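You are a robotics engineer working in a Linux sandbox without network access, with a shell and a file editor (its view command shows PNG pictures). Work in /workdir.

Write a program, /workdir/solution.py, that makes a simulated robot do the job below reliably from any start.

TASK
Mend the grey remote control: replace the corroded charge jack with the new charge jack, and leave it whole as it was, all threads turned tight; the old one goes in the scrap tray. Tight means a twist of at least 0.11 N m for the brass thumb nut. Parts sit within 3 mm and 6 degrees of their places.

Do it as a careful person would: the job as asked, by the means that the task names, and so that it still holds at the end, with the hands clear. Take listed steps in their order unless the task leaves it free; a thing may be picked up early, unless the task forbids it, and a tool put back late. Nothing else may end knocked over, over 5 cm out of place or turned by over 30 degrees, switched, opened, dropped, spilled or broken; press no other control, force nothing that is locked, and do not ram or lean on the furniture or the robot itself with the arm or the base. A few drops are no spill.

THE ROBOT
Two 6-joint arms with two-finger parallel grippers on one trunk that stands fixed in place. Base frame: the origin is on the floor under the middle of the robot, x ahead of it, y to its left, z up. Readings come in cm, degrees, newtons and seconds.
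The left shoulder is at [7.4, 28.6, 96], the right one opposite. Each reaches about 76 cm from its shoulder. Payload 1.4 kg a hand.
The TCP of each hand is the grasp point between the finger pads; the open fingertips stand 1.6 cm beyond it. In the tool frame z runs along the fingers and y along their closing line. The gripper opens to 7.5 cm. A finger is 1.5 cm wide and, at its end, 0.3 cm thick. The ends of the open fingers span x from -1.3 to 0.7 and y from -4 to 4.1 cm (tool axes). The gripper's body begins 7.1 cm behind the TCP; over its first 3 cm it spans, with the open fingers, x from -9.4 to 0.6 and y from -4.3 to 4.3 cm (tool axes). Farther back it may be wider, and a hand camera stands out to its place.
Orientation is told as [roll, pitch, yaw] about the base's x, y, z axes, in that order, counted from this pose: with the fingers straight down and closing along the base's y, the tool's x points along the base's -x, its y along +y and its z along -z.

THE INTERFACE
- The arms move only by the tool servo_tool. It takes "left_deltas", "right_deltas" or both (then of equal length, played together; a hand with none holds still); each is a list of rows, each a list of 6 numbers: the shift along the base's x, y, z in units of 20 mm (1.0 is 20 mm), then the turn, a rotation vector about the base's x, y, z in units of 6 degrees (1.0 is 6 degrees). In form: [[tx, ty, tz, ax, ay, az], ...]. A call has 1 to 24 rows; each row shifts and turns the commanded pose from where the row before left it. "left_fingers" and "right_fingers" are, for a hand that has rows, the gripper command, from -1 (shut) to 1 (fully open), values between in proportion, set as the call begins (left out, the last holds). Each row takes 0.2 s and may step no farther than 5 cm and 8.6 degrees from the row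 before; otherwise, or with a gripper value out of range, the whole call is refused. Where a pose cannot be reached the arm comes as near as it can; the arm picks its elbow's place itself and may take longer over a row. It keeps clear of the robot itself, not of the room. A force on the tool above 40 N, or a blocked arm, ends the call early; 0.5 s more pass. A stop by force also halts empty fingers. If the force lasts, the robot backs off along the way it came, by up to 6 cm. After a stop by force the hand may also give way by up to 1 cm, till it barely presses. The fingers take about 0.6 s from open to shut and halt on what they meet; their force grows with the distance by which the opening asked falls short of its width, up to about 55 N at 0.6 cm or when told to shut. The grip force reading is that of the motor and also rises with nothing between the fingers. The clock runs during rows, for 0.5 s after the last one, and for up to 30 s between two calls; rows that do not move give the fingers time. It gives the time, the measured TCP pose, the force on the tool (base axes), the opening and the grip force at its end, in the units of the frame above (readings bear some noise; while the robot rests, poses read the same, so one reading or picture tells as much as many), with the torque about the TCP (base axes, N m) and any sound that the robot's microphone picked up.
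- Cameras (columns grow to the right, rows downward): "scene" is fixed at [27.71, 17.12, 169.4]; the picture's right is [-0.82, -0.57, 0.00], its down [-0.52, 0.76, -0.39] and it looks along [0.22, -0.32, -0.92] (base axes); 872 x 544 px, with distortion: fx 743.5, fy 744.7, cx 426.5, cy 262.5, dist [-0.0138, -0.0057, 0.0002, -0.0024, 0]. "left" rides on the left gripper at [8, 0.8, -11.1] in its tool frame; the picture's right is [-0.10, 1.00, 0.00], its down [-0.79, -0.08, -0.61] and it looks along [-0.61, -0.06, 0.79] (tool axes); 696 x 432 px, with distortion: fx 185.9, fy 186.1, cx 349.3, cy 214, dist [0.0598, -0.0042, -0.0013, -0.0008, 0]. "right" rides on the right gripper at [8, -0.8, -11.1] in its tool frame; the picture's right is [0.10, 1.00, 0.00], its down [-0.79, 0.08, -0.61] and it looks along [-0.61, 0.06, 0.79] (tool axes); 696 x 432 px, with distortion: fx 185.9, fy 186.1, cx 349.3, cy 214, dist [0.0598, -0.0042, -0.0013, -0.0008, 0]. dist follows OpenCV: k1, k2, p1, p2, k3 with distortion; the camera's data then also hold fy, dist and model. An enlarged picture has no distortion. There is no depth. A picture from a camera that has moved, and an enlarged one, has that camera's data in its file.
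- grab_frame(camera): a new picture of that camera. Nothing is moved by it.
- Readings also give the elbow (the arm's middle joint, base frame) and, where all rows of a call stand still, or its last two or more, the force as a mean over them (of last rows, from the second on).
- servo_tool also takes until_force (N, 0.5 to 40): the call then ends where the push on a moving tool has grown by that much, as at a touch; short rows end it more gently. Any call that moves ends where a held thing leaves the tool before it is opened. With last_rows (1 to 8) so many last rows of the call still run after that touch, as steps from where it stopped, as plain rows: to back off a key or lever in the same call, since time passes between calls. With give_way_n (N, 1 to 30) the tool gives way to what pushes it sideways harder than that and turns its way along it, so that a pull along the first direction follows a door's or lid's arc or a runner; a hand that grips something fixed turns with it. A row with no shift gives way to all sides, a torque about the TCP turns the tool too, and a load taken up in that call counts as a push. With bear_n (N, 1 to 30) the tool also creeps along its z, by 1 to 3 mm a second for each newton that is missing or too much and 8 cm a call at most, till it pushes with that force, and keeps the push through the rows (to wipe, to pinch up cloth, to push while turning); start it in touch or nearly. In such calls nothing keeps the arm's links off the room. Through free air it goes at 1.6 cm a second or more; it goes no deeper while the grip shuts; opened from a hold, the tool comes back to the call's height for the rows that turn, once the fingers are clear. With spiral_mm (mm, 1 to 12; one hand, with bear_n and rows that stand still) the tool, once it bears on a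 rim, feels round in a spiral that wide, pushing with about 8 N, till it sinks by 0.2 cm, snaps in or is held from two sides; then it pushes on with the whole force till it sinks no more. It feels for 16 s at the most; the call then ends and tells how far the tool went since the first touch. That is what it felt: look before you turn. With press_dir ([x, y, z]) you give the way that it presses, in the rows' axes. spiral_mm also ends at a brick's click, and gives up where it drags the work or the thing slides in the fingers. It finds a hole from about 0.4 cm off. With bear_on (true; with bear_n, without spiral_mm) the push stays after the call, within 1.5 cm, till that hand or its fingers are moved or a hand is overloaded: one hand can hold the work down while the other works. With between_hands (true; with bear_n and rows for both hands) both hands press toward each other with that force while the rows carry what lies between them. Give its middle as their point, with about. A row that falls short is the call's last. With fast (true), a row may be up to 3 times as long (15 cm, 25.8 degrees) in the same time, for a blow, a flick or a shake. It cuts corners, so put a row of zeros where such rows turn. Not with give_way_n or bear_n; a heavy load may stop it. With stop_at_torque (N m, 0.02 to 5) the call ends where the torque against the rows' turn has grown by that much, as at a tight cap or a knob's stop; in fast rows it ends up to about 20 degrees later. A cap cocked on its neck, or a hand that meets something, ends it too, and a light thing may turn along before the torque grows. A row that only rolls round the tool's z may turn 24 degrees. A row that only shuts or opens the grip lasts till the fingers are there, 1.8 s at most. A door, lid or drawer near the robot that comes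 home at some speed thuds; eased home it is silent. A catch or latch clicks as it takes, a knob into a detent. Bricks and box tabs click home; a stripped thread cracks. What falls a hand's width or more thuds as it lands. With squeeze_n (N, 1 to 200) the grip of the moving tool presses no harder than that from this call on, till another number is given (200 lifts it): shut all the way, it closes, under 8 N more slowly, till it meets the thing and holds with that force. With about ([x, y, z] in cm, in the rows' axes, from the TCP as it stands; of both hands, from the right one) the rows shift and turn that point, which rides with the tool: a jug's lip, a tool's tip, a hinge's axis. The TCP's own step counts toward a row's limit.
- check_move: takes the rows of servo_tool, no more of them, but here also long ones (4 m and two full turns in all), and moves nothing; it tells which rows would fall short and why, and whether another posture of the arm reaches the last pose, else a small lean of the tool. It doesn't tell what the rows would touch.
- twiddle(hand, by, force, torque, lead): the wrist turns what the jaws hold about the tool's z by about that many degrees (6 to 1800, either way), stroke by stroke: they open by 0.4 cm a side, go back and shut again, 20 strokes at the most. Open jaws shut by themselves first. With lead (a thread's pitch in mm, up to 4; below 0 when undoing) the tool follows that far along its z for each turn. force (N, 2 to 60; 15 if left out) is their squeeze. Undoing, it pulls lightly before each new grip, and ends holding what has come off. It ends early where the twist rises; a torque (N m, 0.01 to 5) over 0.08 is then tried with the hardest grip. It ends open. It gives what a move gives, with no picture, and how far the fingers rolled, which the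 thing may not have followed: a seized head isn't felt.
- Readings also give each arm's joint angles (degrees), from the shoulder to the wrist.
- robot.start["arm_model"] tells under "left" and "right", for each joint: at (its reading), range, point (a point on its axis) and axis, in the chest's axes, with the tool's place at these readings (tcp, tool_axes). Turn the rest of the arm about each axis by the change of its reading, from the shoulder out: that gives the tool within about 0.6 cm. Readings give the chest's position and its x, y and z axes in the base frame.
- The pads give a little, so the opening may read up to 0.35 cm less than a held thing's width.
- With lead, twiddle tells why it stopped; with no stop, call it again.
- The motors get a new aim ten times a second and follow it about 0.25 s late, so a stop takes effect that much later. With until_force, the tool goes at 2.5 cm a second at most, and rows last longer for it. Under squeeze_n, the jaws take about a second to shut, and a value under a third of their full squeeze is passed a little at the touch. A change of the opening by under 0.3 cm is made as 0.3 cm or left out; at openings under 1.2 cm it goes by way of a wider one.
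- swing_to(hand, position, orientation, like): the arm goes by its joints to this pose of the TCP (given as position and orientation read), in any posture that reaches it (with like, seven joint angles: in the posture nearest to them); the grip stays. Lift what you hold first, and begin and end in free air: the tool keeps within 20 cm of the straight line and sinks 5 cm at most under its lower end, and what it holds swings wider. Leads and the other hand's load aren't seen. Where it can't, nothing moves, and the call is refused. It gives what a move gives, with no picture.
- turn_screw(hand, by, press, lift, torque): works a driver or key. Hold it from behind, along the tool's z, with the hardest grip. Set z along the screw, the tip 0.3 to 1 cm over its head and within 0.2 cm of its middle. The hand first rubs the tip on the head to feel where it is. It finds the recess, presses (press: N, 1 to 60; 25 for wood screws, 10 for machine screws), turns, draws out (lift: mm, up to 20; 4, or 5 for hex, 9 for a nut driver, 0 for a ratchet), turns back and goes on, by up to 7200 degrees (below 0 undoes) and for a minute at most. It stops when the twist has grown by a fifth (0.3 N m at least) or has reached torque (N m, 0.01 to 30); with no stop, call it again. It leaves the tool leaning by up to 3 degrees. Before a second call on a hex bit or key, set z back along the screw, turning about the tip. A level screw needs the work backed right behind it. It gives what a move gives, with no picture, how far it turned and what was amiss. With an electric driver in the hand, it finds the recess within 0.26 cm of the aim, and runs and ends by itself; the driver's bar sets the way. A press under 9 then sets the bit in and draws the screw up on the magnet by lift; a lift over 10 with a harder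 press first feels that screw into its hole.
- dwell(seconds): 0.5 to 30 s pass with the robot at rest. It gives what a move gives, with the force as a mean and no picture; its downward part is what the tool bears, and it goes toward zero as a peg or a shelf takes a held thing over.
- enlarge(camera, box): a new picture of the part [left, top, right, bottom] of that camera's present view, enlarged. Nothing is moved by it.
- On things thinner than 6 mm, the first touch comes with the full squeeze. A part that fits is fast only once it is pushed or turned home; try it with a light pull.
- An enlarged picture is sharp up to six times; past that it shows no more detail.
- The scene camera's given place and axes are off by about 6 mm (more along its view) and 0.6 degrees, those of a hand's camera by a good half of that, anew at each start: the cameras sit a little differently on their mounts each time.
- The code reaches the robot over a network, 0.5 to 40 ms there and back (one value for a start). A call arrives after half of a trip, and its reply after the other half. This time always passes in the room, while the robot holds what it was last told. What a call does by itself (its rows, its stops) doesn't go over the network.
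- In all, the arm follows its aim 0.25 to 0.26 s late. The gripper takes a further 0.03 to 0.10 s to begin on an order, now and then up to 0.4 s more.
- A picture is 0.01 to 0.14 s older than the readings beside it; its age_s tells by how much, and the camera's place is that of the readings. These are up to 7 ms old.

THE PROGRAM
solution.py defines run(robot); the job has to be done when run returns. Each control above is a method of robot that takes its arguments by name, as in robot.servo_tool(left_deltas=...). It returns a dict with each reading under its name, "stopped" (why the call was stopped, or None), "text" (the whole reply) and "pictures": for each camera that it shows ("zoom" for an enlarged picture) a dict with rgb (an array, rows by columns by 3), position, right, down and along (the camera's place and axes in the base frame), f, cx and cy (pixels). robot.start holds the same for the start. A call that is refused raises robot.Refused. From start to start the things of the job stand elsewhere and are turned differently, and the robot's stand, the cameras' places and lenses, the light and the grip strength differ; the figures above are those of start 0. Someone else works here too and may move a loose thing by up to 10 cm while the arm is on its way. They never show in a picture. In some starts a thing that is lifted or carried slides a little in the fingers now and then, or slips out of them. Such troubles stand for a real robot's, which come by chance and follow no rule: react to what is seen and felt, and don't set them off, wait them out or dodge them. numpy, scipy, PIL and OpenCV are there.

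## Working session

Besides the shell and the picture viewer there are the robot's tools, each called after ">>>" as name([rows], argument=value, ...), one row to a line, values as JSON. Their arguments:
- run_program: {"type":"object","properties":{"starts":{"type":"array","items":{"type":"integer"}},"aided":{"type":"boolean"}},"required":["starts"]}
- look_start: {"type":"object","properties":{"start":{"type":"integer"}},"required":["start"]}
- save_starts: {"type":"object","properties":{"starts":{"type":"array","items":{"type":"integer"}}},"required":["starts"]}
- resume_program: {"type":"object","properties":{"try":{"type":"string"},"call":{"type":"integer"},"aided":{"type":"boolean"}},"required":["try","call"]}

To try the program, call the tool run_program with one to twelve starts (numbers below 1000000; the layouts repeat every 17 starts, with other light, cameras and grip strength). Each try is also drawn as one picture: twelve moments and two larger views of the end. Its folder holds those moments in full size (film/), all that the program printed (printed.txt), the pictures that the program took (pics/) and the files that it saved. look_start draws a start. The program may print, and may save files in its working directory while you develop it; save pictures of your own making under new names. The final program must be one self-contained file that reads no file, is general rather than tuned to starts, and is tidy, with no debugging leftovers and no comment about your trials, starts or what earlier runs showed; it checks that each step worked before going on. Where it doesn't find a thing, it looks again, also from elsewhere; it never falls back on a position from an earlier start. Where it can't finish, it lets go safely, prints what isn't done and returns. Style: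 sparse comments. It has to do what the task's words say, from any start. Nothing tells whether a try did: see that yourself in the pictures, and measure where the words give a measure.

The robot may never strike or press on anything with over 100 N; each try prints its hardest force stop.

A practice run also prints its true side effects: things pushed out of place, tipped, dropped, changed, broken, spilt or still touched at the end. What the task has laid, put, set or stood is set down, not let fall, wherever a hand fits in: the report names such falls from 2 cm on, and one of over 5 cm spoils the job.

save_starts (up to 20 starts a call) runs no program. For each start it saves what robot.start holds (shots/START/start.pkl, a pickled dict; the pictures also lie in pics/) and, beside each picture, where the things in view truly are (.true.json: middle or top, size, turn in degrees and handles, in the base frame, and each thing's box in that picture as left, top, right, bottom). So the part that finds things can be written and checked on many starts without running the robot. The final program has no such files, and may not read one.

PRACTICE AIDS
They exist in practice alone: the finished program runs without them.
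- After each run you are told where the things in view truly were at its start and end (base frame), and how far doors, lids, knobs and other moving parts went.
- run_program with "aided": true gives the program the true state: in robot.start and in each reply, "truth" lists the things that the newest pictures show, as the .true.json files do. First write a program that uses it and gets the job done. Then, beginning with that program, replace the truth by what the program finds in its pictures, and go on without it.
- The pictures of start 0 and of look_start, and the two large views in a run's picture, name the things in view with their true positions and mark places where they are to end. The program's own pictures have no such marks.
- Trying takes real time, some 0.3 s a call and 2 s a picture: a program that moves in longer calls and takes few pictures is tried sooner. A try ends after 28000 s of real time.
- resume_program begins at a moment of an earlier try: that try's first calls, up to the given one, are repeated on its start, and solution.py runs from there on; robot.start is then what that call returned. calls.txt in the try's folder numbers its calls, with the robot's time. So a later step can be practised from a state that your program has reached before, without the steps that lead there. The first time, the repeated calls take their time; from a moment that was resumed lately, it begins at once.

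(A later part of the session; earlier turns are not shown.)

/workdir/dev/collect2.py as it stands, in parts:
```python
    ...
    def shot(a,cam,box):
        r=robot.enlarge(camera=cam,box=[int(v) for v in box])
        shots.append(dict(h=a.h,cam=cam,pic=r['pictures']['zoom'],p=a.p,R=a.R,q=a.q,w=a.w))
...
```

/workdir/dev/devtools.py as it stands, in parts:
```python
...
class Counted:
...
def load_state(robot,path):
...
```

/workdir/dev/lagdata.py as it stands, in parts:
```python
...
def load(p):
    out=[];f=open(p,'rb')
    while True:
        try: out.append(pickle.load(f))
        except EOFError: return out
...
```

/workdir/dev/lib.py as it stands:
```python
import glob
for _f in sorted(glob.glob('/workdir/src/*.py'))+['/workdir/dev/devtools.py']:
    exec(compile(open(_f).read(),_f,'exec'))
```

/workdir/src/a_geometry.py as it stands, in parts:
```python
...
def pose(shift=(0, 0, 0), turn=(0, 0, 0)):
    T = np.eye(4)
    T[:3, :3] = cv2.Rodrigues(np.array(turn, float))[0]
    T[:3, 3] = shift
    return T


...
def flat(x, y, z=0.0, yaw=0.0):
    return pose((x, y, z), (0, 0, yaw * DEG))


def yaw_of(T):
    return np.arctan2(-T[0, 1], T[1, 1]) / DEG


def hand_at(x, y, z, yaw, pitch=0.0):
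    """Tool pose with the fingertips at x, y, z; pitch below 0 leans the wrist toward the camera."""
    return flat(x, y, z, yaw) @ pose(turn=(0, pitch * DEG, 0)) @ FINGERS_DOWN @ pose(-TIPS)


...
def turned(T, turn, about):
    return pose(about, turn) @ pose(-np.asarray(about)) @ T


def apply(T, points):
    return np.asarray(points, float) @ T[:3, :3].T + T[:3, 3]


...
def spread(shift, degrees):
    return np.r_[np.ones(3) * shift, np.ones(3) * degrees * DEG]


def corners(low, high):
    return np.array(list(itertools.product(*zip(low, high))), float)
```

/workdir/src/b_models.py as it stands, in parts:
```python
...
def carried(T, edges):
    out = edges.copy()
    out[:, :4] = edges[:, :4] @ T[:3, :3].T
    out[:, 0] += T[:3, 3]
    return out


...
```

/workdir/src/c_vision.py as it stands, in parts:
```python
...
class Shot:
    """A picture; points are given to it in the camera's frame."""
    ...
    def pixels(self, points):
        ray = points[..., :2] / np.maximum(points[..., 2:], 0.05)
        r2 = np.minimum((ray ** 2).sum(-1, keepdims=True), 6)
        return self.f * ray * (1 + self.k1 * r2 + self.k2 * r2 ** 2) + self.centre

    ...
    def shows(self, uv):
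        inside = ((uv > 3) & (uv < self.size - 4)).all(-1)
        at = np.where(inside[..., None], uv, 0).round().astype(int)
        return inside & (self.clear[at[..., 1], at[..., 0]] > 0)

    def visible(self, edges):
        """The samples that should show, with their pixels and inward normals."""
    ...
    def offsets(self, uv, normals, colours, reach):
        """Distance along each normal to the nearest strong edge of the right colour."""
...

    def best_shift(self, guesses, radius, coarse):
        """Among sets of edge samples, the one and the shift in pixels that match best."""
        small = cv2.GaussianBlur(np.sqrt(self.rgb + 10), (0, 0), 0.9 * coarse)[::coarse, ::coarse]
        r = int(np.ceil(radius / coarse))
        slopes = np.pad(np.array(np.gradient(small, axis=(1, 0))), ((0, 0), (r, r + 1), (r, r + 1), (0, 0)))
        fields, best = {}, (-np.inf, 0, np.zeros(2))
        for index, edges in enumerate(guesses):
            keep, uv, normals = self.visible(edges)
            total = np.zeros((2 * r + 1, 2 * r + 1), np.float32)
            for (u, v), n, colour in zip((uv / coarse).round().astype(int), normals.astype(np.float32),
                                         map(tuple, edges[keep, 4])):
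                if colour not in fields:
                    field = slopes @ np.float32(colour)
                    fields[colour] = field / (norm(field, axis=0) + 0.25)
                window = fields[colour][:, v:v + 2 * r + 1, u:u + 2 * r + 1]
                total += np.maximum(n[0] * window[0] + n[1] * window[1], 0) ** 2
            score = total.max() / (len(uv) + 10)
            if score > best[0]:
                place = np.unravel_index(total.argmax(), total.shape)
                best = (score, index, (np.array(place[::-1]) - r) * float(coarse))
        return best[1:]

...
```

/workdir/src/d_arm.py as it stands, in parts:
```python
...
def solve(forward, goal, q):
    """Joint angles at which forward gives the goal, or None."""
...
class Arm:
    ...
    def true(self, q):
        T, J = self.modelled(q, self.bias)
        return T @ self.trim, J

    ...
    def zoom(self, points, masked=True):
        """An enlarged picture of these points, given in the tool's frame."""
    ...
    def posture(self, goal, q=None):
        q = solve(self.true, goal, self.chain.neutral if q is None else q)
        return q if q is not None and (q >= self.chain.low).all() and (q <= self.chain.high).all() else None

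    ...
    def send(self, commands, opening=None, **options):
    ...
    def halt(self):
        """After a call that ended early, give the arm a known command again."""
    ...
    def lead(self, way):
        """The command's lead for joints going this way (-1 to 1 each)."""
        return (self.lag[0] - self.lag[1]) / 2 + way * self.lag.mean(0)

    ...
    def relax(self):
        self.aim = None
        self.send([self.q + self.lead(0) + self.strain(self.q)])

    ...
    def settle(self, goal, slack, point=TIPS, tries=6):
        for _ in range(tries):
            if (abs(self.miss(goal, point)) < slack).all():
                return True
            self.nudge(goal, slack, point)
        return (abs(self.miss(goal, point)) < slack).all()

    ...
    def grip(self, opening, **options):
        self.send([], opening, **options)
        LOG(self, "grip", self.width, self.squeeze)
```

>>> resume_program(try="025_start2", call=291, aided=true)

```text
start 2: the program ran to its end; ended at 617 s after 106 calls; force stops 0; side effects: mend nut is still touched; picture: runs/026_start2/film.png
truly, at the start (base frame, cm): yellow battery pack middle [36.9, 3.0, 81.5], turned -90.0 degrees; red pack clamp middle [36.9, -3.3, 82.4], turned -90.0 degrees; new charge jack middle [31.3, -0.1, 75.9], turned 54.0 degrees; brass thumb nut middle [36.9, -5.4, 83.2], turned -90.0 degrees; scrap tray top [47.0, 18.3, 75.6], turned -90.0 degrees; grey remote control middle [42.9, -1.2, 79.4], turned -90.0 degrees; scrap tray middle [47.0, 18.3, 76.1], turned -90.0 degrees; repair board middle [42.5, -3.2, 76.2], turned -90.0 degrees; orange t-shirt middle [60.8, -47.6, 77.7], its own corners (two of the hem, then the upper outer ends) [[62.8, -53.1, 74.3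], [59.1, -47.7, 74.1], [62.5, -38.3, 74.1], [65.7, -45.5, 74.1]], the middle of its top edge [62.5, -43.7, 79.3], 17% lying open; blue lead middle [57.6, -64.5, 74.3]
truly, at the end (base frame, cm): yellow battery pack middle [36.6, 2.7, 81.5], turned -90.0 degrees; red pack clamp middle [36.6, -3.6, 82.4], turned -90.0 degrees; new charge jack middle [31.1, -0.2, 75.9], turned 54.0 degrees; brass thumb nut middle [36.6, -5.6, 83.2], turned -63.0 degrees; scrap tray top [46.9, 18.2, 75.6], turned -90.0 degrees; grey remote control middle [42.6, -1.5, 79.4], turned -90.0 degrees; repair board middle [42.2, -3.3, 76.2], turned -90.0 degrees; scrap tray middle [46.9, 18.2, 76.1], turned -90.0 degrees; repair leaflet middle [75.2, -3.9, 87.3], turned -106.0 degrees; red tape gun middle [62.3, 35.9, 76.9], turned 2.0 degrees; brown carton right bottom flap middle [50.2, 54.5, 74.4], turned to -0.0 degrees (shut 90.0, open 0.0); brown carton back bottom flap middle [49.8, 57.5, 75.1], turned to 0.0 degrees (shut 90.0, open 0.0)
truly, parts that move: brown carton right bottom flap turns from 90 (shut) to 0 (open) degrees: -0 at the start, -0 to -0 on the way, -0 at the end; brown carton back bottom flap turns from 90 (shut) to 0 (open) degrees: 0 at the start, 0 to 0 on the way, 0 at the end
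(array([-0.1, -0.2,  7.3]), -49.0, 0)
10 10.8 (array([-0.1, -0.2,  7.3]), -49.0, 0) (array([5.9, 4. , 3.5]), -90.0, 0) [ 0.   -0.04  0.26 -0.32  0.18  0.01] 0.6/0.50/0.13 1.3/0.75/0.15 2.8/0.30/0.10 4.2/-0.26/0.13 5.0/0.08/0.08 6.1/-0.17/0.10 7.6/0.41/0.11 9.6/0.48/0.12 11.9/0.25/0.06 14.0/-0.01/0.07 16.9/0.15/0.10 20.0/0.01/0.06
15 15.7 (array([-0.2, -0.2,  7.3]), -52.0, 0) (array([5.9, 4. , 3.5]), -90.0, 0) [-0.11 -0.14  0.55 -0.94 -0.12  1.46] 1.4/-0.41/0.03 2.5/-0.52/0.01 3.4/-0.35/0.02 4.4/-0.37/0.01 5.6/-0.64/0.04 6.3/-0.30/0.00 8.6/-0.56/0.00 9.6/0.44/0.11 11.1/0.84/0.11 12.9/1.10/0.22 16.2/0.71/0.24 18.5/1.46/0.26
22 20.9 (array([-0.3, -0.3,  7.3]), -54.0, 0) (array([5.7, 3.9, 3.5]), -90.0, 0) [-0.22  0.14 -0.07 -0.23 -0.65  0.55] 0.5/0.39/0.19 1.3/0.60/0.21 2.4/0.49/0.23 3.5/0.53/0.20 4.7/0.39/0.25 5.4/0.66/0.14 7.2/0.79/0.21 9.2/0.82/0.21 11.3/0.59/0.16 13.2/0.69/0.16 16.3/0.57/0.13 19.3/0.55/0.16
30 25.2 (array([-0.3, -0.3,  7.3]), -54.0, 0) (array([5.7, 3.9, 3.5]), -90.0, 0) [-0.13  0.18 -0.23  0.44 -0.55  0.21] 0.9/0.06/0.13 1.8/0.21/0.12 2.0/1.06/0.18 3.2/0.91/0.19 4.2/0.88/0.20 5.1/0.96/0.19 7.3/0.64/0.12 9.2/0.69/0.15 11.7/0.18/0.12 13.4/0.43/0.10 16.4/0.49/0.09 19.7/0.21/0.02
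45 42.3 (array([-0.3, -0.3,  7.3]), -63.0, 0) (array([5.7, 3.9, 3.5]), -90.0, 0) [-0.2   0.2  -0.33  0.46 -0.2   2.07] 1.1/-0.08/0.04 2.1/-0.10/0.07 2.7/0.34/0.07 3.2/0.85/0.18 3.9/1.10/0.23 4.4/1.56/0.26 6.2/1.68/0.28 8.1/1.82/0.32 10.0/1.85/0.36 11.8/1.94/0.34 14.9/1.97/0.36 17.8/2.07/0.40
```

```bash
cd /workdir && cat > solution.py <<'E'
import sys; sys.path.insert(0,'/workdir/dev')
from lib import *
def T(robot,n='brass thumb nut'):
    t=robot.truth[n]; return np.array(t['centre'])-(36.9,-5.4,75.9),t['yaw'],t['tilt']
def G(y,z): return hand_at(0,0,z+.46,y,-11)
def run(robot):
    robot=Counted(robot,291)
    L,R,X=load_state(robot,'/workdir/runs/025_start2/state291.pkl')
    R.fix(); print(T(robot))
    for sq,sg,n in ((40,1,10),(40,-1,12),(200,1,20),(200,1,14)):
        R.grip(3); R.fix(); y=yaw_of(R.tool); R.settle(G(y,7.3),spread(np.array([.06,.06,.15]),1.5)); R.grip(0,squeeze_n=sq)
        T0=R.tool; q=R.q; out=[]
        q1=R.posture(turned(T0,(0,0,-sg*DEG),(0,0,0)),q); way=np.clip((q1-q)/(.1*DEG),-1,1)*(0,0,0,1,1,1)
        for d in np.arange(1,n+1)*2:
            q=R.posture(turned(T0,(0,0,-sg*d*DEG),(0,0,0)),q)
            R.send([q+R.lead(way)]*3); h=R.heard; R.zoom(corners((-1,-1,0),(1,1,2)))
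            out.append('%.1f/%.2f/%.2f/%d%s'%(yaw_of(T0)-yaw_of(R.tool),(q-R.q)[5]/DEG,R.torque[2],T(robot)[1],h))
        R.fix(); print(sq,R.squeeze,T(robot),T(robot,'grey remote control'),(q-R.q)/DEG,*out)
        R.relax()
E
```

```text
(no output)
```

>>> resume_program(try="025_start2", call=291, aided=true)

```text
start 2: the program ran to its end; ended at 589 s after 138 calls; force stops 0; side effects: mend nut is still touched; picture: runs/027_start2/film.png
truly, at the start (base frame, cm): yellow battery pack middle [36.9, 3.0, 81.5], turned -90.0 degrees; red pack clamp middle [36.9, -3.3, 82.4], turned -90.0 degrees; new charge jack middle [31.3, -0.1, 75.9], turned 54.0 degrees; brass thumb nut middle [36.9, -5.4, 83.2], turned -90.0 degrees; scrap tray top [47.0, 18.3, 75.6], turned -90.0 degrees; grey remote control middle [42.9, -1.2, 79.4], turned -90.0 degrees; scrap tray middle [47.0, 18.3, 76.1], turned -90.0 degrees; repair board middle [42.5, -3.2, 76.2], turned -90.0 degrees; orange t-shirt middle [60.8, -47.6, 77.7], its own corners (two of the hem, then the upper outer ends) [[62.8, -53.1, 74.3], [59.1, -47.7, 74.1], [62.5, -38.3, 74.1], [65.7, -45.5, 74.1]], the middle of its top edge [62.5, -43.7, 79.3], 17% lying open; blue lead middle [57.6, -64.5, 74.3]
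truly, at the end (base frame, cm): yellow battery pack middle [36.7, 2.9, 81.5], turned -91.0 degrees; red pack clamp middle [36.6, -3.4, 82.4], turned -91.0 degrees; new charge jack middle [31.0, -0.1, 75.9], turned 54.0 degrees; brass thumb nut middle [36.5, -5.5, 83.2], turned -84.0 degrees; scrap tray top [46.9, 18.2, 75.6], turned -90.0 degrees; grey remote control middle [42.6, -1.4, 79.4], turned -91.0 degrees; repair board middle [42.2, -3.3, 76.2], turned -90.0 degrees; scrap tray middle [46.9, 18.2, 76.1], turned -90.0 degrees; repair leaflet middle [75.2, -3.9, 87.3], turned -106.0 degrees; red tape gun middle [62.3, 35.9, 76.9], turned 2.0 degrees; brown carton right bottom flap middle [50.2, 54.5, 74.4], turned to -0.0 degrees (shut 90.0, open 0.0); brown carton back bottom flap middle [49.8, 57.5, 75.1], turned to 0.0 degrees (shut 90.0, open 0.0)
truly, parts that move: brown carton right bottom flap turns from 90 (shut) to 0 (open) degrees: -0 at the start, -0 to -0 on the way, -0 at the end; brown carton back bottom flap turns from 90 (shut) to 0 (open) degrees: 0 at the start, 0 to 0 on the way, 0 at the end
(array([-0.1, -0.2,  7.3]), -49.0, 0)
40 37.9 (array([-0.2, -0.2,  7.3]), -57.0, 0) (array([5.9, 4. , 3.5]), -90.0, 0) [ 0.01  0.01  0.12 -0.43  0.16  1.04] 1.5/0.58/0.20/-50 3.0/1.04/0.25/-51 5.4/0.64/0.22/-52 7.1/0.98/0.22/-53 9.3/0.74/0.19/-54 10.8/1.37/0.30/-55 12.8/1.23/0.30/-56 14.9/1.26/0.27/-57 17.1/1.00/0.25/-57 19.0/1.04/0.23/-57
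40 31.2 (array([-0.2, -0.2,  7.3]), -56.0, 0) (array([5.8, 4. , 3.5]), -90.0, 0) [ 0.07  0.34 -0.41 -0.11  0.46  0.24] -1.4/-0.60/-0.20/-57 -3.5/-0.46/-0.16/-57 -5.7/-0.32/-0.12/-56 -7.9/0.01/-0.12/-56 -9.7/-0.23/-0.23/-56 -11.8/-0.17/-0.13/-56 -13.5/-0.57/-0.13/-56 -16.1/0.13/-0.10/-56 -18.4/0.46/0.02/-56 -20.2/0.18/-0.02/-56 -22.4/0.48/-0.01/-56 -24.1/0.24/-0.03/-56
200 57.8 (array([-0.4, -0.1,  7.3]), -82.0, 0) (array([5.7, 4. , 3.5]), -91.0, 0) [-0.1  -0.19  0.34 -0.62  0.77  2.91] 0.6/1.39/0.32/-57 2.5/1.51/0.29/-58 4.5/1.49/0.33/-60 6.3/1.73/0.35/-61 8.4/1.62/0.37/-63 10.1/1.98/0.42/-64 11.8/2.22/0.42/-66 13.7/2.40/0.48/-68 15.6/2.53/0.48/-69 17.4/2.67/0.54/-71 19.2/2.89/0.55/-72 21.0/3.06/0.59/-74 22.6/3.54/0.56/-75 24.8/3.25/0.59/-77 26.7/3.34/0.65/-78 28.4/3.74/0.69/-80 30.5/3.60/0.61/-80 32.7/3.21/0.60/-81 35.1/2.76/0.58/-81 37.0/2.91/0.51/-82
200 58.1 (array([-0.4, -0.1,  7.3]), -84.0, 0) (array([5.7, 4. , 3.5]), -91.0, 0) [-0.22 -0.37  0.64 -0.41 -0.07  0.52] 0.4/1.62/0.34/-82 1.2/2.70/0.54/-82 3.2/2.64/0.49/-83 5.4/2.43/0.48/-83 7.8/2.05/0.45/-83 9.8/2.20/0.43/-83 12.0/1.87/0.37/-84 14.3/1.54/0.36/-84 16.3/1.59/0.30/-84 18.5/1.28/0.25/-84 20.9/0.89/0.22/-84 22.8/1.00/0.21/-84 25.2/0.57/0.15/-84 27.3/0.52/0.13/-84
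```

```bash
cd /workdir
python - <<'E'
s=open('/workdir/src/c_vision.py').read()
a=s.index('    def best_shift')
s=s[:a]+'''    def best_shifts(self, guesses, radius, coarse):
        """For each set of edge samples: how well it matches at best, and that shift in pixels."""
        small = cv2.GaussianBlur(np.sqrt(self.rgb + 10), (0, 0), 0.9 * coarse)[::coarse, ::coarse]
        r = int(np.ceil(radius / coarse))
        slopes = np.pad(np.array(np.gradient(small, axis=(1, 0))), ((0, 0), (r, r + 1), (r, r + 1), (0, 0)))
        fields = {}
        for edges in guesses:
            keep, uv, normals = self.visible(edges)
            total = np.zeros((2 * r + 1, 2 * r + 1), np.float32)
            for (u, v), n, colour in zip((uv / coarse).round().astype(int), normals.astype(np.float32),
                                         map(tuple, edges[keep, 4])):
                if colour not in fields:
                    field = slopes @ np.float32(colour)
                    fields[colour] = field / (norm(field, axis=0) + 0.25)
                window = fields[colour][:, v:v + 2 * r + 1, u:u + 2 * r + 1]
                total += np.maximum(n[0] * window[0] + n[1] * window[1], 0) ** 2
            place = np.unravel_index(total.argmax(), total.shape)
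            yield total.max() / (len(uv) + 10), (np.array(place[::-1]) - r) * float(coarse)

    def fit(self, view, edges, doubt, shift, coarse):
        """Pull an edge model with the pose `view` onto the picture, starting `shift` pixels aside."""
        D, matched = np.eye(4), None
        for reach in [0, *(coarse * np.array([4, 3, 3, 2.5, 2, 1.5, 1, 1, 0.75]))]:
            T = view @ D
            seen = carried(T, edges)
            keep, uv, normals = self.visible(seen)
            if keep.sum() < 8:
                return D, 0.0, 0
            if reach:
                offset, found = self.offsets(uv, normals, seen[keep, 4], reach)
                weight = found / (1 + (offset / max(0.3 * coarse, reach / 3)) ** 2) ** 2
                matched = found & (abs(offset) < coarse / 2)
            else:
                offset, weight = normals @ shift, np.ones(len(uv))
            points = seen[keep, 0]
            pull = np.c_[normals, -(normals * points[:, :2]).sum(1) / points[:, 2]]
            pull = (pull * self.f / points[:, 2:]) @ T[:3, :3]
            J = np.c_[pull, np.cross(edges[keep, 0], pull)]
            weight = weight * (2 / coarse) ** 2
            step = np.linalg.solve(J.T @ (J * weight[:, None]) + np.diag(doubt ** -2.0),
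                                   J.T @ (weight * offset) - gap(np.eye(4), D) / doubt ** 2)
            D = D @ pose(step[:3], step[3:])
        return D, matched.mean(), matched.sum()

    def match(self, view, edges, doubt, radius, guesses=(np.eye(4),), coarse=2):
        """Correct the pose `view` of an edge model; doubt is its uncertainty in its own axes.

        Gives the correction, the share of the visible samples that match, and their number.
        """
        thinned = edges[::1 + self.visible(carried(view, edges))[0].sum() // 200]
        starts = zip(self.best_shifts([carried(view @ g, thinned) for g in guesses], radius, coarse), guesses)
        fits = []
        for (_, shift), guess in sorted(starts, key=lambda start: -start[0][0])[:4]:
            D, share, count = self.fit(view @ guess, edges, doubt, shift, coarse)
            fits.append((guess @ D, share, count))
        return max(fits, key=lambda found: found[1] * found[2] / (found[2] + 10))

    def colours(self, points):
        """The colours at these points, and whether each of them shows."""
        uv = self.pixels(points).astype(np.float32)
        smooth = cv2.GaussianBlur(self.rgb, (0, 0), 0.8)
        return cv2.remap(smooth, uv[..., 0], uv[..., 1], cv2.INTER_LINEAR), self.shows(uv) & (points[..., 2] > 1)


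def grid(low, high, z, step):
    x, y = np.meshgrid(*(np.arange(a, b, step) for a, b in zip(low, high)))
    return np.dstack([x, y, np.full(x.shape, z)])


def blobs(mask, places, thin=3):
    """The places of each connected patch of a mask."""
    mask = cv2.morphologyEx(mask.astype(np.uint8), cv2.MORPH_OPEN, np.ones((thin, thin), np.uint8))
    count, labels = cv2.connectedComponents(mask)
    return [places[labels == label] for label in range(1, count)]


def tints(rgb):
    """How much redder than green, and how much greener than blue, whatever the brightness."""
    logs = np.log(rgb + 8)
    return logs[..., 0] - logs[..., 1], logs[..., 1] - logs[..., 2]


def find_packs(shot, camera, height):
    """Work frames that would explain a red clamp in line with a yellow pack, the likeliest first."""
    places = grid((15, -45), (75, 45), height + 7.6, 0.2)
    rgb, shown = shot.colours(apply(inv(camera), places))
    redder, greener = tints(rgb)
    reds = blobs(shown & (redder > 0.42) & (greener < 0.45 * redder), places[..., :2], 4)
    yellows = blobs(shown & (greener > 0.55) & (redder < 0.55 * greener), places[..., :2], 4)
    found = []
    for red, yellow in itertools.product(reds, yellows):
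        apart = yellow.mean(0) - red.mean(0)
        if min(len(red), len(yellow)) < 25 or not 3 < norm(apart) < 14:
            continue
        both = np.r_[red, yellow]
        middle = both.mean(0)
        along = np.linalg.svd(both - middle, full_matrices=False)[2][0]
        along *= np.sign(along @ apart)
        inside = abs((both - middle) @ (along[1], -along[0])) < 2
        stud = middle + along * (((red - middle) @ along).min() + 2.9)
        if inside.mean() > 0.85 and np.ptp(both @ along) < 21:
            found.append((len(both), flat(*stud, height, np.arctan2(-along[0], along[1]) / DEG)))
    return [work for _, work in sorted(found, key=lambda pair: -pair[0])]


'''
open('/workdir/src/c_vision.py','w').write(s)
E
cat > /tmp/fp.py <<'E'
import sys,json; sys.path.insert(0,'/workdir/dev')
from mfit import *
for s in range(17):
    st=pickle.load(open(f'/workdir/shots/{s}/start.pkl','rb')); T={}
    for c in ('scene','left','right'):
        for t in json.load(open(f'/workdir/shots/{s}/pics/000_{c}.true.json'))['things']:
            if 'centre' in t: T[t['name']]=t
    n=np.array(T['grey remote control']['centre'])-(6,4.2,0); out=[]
    for c in ('scene','left','right'):
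        sh=Shot(st['pictures'][c]); W=find_packs(sh,sh.given,75.2)
        out.append(c[0]+' '+' '.join('(%.1f %.1f %.0f)'%(*(w[:2,3]-n[:2]),yaw_of(w)) for w in W[:2])+' n%d'%len(W))
    print(s,*out,sep=' | ')
E
python /tmp/fp.py
```

```text
0 | s (1.1 3.5 7) (24.9 9.8 24) n5 | l (-0.8 -4.6 2) (22.3 4.3 43) n4 | r (2.2 1.7 -2) (15.3 12.3 -83) n3
1 | s (16.6 27.7 -64) (-0.4 3.1 -1) n4 | l (-0.4 3.2 5) (-0.7 -0.1 1) n2 | r (0.1 0.2 5) (25.3 3.9 56) n3
2 | s (-0.1 4.8 11) (0.3 4.7 -11) n9 | l (8.0 36.0 -62) (-0.5 4.5 10) n5 | r (0.8 -0.9 -0) (27.3 33.3 35) n4
3 | s (0.2 4.0 3) (25.1 12.2 23) n3 | l (-0.4 -0.2 5) (24.5 9.1 43) n2 | r (25.2 39.4 82) n1
4 | s (1.0 3.6 -10) (0.9 -1.6 -8) n2 | l  n0 | r (-2.1 -0.7 12) (-2.1 -0.5 -6) n2
5 | s  n0 | l (-0.9 0.2 5) n1 | r (-1.9 -0.2 5) (19.8 4.1 59) n3
6 | s (-0.8 5.0 5) (26.7 7.8 24) n2 | l (0.0 3.0 12) (0.4 2.9 -9) n6 | r (-1.4 0.8 13) (25.0 5.0 43) n2
7 | s (-2.1 5.2 4) (17.8 18.5 25) n3 | l (1.6 -5.4 5) (18.0 34.4 -91) n2 | r (-0.6 -0.4 7) n1
8 | s (0.8 5.7 11) (1.6 5.7 -11) n2 | l  n0 | r (0.6 0.7 5) (0.3 0.7 -6) n3
9 | s (-0.1 3.5 11) (0.1 0.2 8) n7 | l (-1.7 0.2 6) (-1.9 0.2 5) n2 | r (-1.7 -1.1 -5) (20.9 34.4 69) n5
10 | s (0.9 4.0 9) (1.3 3.7 -9) n16 | l (-2.8 3.8 4) (16.6 11.2 55) n2 | r (-1.5 1.0 8) (22.1 40.0 35) n4
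11 | s (5.2 46.3 -98) (-1.1 3.3 5) n4 | l (1.4 0.5 8) (1.4 0.6 3) n2 | r (-0.1 1.0 8) (-0.2 1.1 -8) n5
12 | s (-1.8 1.9 7) (21.4 14.2 37) n6 | l (-1.6 -1.0 6) (-1.5 -0.9 4) n3 | r (-0.4 -1.0 10) (-0.3 -1.0 7) n4
13 | s (-0.9 1.3 4) (24.8 13.3 33) n4 | l (0.6 -3.2 4) n1 | r (-0.4 -0.8 8) (-0.5 -0.6 -7) n4
14 | s (0.1 4.3 10) (0.4 4.1 -12) n8 | l (-0.1 -0.8 4) n1 | r (-1.3 1.1 2) (23.2 3.3 85) n2
15 | s (0.3 3.6 9) (0.5 3.4 -7) n6 | l (0.6 3.0 13) (0.3 -0.5 7) n4 | r (-3.0 3.0 15) (-2.8 -1.1 10) n3
16 | s (10.4 35.9 -88) (25.8 40.9 -174) n4 | l (2.0 0.5 11) n1 | r (-1.6 0.5 5) (24.4 3.3 88) n2
```

```bash
cd /workdir && python - <<'E'
s=open('/workdir/src/c_vision.py').read()
a=s.index('def find_packs')
s=s[:a]+'''def spot_remote(shot, camera, height):
    """The work frame that best explains a red clamp, a yellow pack and blue mat round the case."""
    step, half = 0.35, 17.5
    places = grid((5, -55), (85, 55), height + 7, step)
    rgb, shown = shot.colours(apply(inv(camera), places))
    redder, greener = tints(rgb)
    seen = np.dstack([(redder > 0.42) & (greener < 0.45 * redder), (greener > 0.55) & (redder < 0.55 * greener),
                      redder + greener < -0.2]) - (0.15, 0.15, 0.5)
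    seen = (seen * shown[..., None]).astype(np.float32)
    middle, best = pose((5.1, 4.2, 0)), (-np.inf, None)
    for yaw in range(-180, 180, 4):
        local = apply(middle @ flat(0, 0, 0, -yaw), grid((-half, -half), (half, half), 0, step))
        within = lambda x, y, dx, dy: (abs(local[..., :2] - (x, y)) < (dx, dy)).all(-1) * 1.0
        expected = np.dstack([within(0, 2.1, 0.9, 4.9), 0.7 * within(0, 8.3, 1.4, 5),
                              0.1 * within(5.1, 4.2, 11, 13) - 0.17 * within(5.1, 4.2, 8.3, 10)])
        _, score, _, (u, v) = cv2.minMaxLoc(cv2.matchTemplate(seen, expected.astype(np.float32), cv2.TM_CCORR))
        if score * step ** 2 > best[0]:
            best = (score * step ** 2, flat(*(places[v, u, :2] + half), height, yaw) @ inv(middle))
    return best


'''
open('/workdir/src/c_vision.py','w').write(s)
E
cat > /tmp/fp.py <<'E'
import sys,json,os,time; sys.path.insert(0,'/workdir/dev'); os.chdir('/tmp')
from lib import *
class Rb: pass
for s in range(17):
    st=pickle.load(open(f'/workdir/shots/{s}/start.pkl','rb')); T={}; r=Rb(); r.start=st; t0=time.time()
    for c in ('scene','left','right'):
        for t in json.load(open(f'/workdir/shots/{s}/pics/000_{c}.true.json'))['things']:
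            if 'centre' in t: T[t['name']]=t
    n=np.array(T['grey remote control']['centre'])-(6,4.2,0); out=[]
    for c in ('scene','left','right'):
        sh=Shot(st['pictures'][c])
        if c!='scene': Arm(r,c).mask(sh)
        sc,w=spot_remote(sh,sh.given,75.2)
        out.append(c[0]+' %4.1f (%4.1f %4.1f %3.0f)'%(sc,*(w[:2,3]-n[:2]),yaw_of(w)))
    print(s,*out,round(time.time()-t0,1),sep=' | ')
E
python /tmp/fp.py
```

```text
0 | s 19.3 ( 1.3 -0.0  -0) | l 13.6 (-0.8 -5.7  20) | r 23.1 ( 1.6  1.7   4) | 1.8
1 | s 32.3 (-0.2 -1.3   4) | l 31.7 (-0.9 -0.2  -0) | r 30.1 (-0.2 -0.2   4) | 1.8
2 | s 33.4 ( 0.1  0.5  -0) | l 27.5 (-1.0  0.8   4) | r 26.5 ( 0.5 -0.6  -4) | 1.8
3 | s 30.9 ( 0.2  0.8  -0) | l 10.1 (-0.5 -0.2  -0) | r 15.8 (-1.0  0.2  -8) | 1.8
4 | s 25.7 ( 0.3 -2.8  -4) | l  8.8 ( 0.9 -1.2  20) | r 20.0 (-2.3 -1.0  12) | 1.8
5 | s 19.9 (-0.1 -1.4  -0) | l 11.4 (-0.8 -0.8  20) | r 19.8 (-1.9 -0.4   4) | 1.7
6 | s 22.9 ( 0.1  2.7  12) | l 27.1 (-0.2 -0.1   4) | r 22.1 (-1.9  0.6   4) | 1.8
7 | s 20.6 (-1.1  2.5   8) | l 28.5 ( 1.0 -6.2   4) | r 22.6 (-0.7 -0.6   4) | 1.8
8 | s 23.0 ( 1.3  0.3   4) | l 13.4 ( 0.2 -6.6  12) | r 18.1 ( 0.2  0.3   4) | 1.8
9 | s 19.1 ( 0.3 -0.7   4) | l 21.6 (-2.1  0.0   4) | r 19.0 (-1.5 -0.9 -12) | 1.8
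10 | s 30.1 ( 1.0  0.1  -0) | l 19.3 (-3.2  2.9   4) | r 15.9 (-1.8  0.4   4) | 1.7
11 | s 26.3 (-0.1  2.8  12) | l 15.2 ( 1.0  0.7   8) | r 21.0 (-0.7  1.0   4) | 1.7
12 | s 23.8 (-2.5  1.6   4) | l 19.1 (-2.1 -0.8   4) | r 20.5 (-0.4 -1.5   4) | 1.7
13 | s 25.2 ( 0.4  1.8  12) | l 26.7 (-0.3 -2.8  -0) | r 23.9 (-0.6 -1.4   4) | 1.8
14 | s 33.5 ( 0.3  0.4  -0) | l 26.1 (-0.4 -0.7   4) | r 24.3 (-1.4  1.8   4) | 1.8
15 | s 29.3 ( 0.4 -0.4  -0) | l 24.7 ( 0.4 -0.4   4) | r 23.0 (-2.4 -1.4   8) | 1.8
16 | s 30.4 (-1.1  0.1  -4) | l 10.4 ( 1.9  0.8   8) | r 30.4 (-1.9  0.8   4) | 1.8
```

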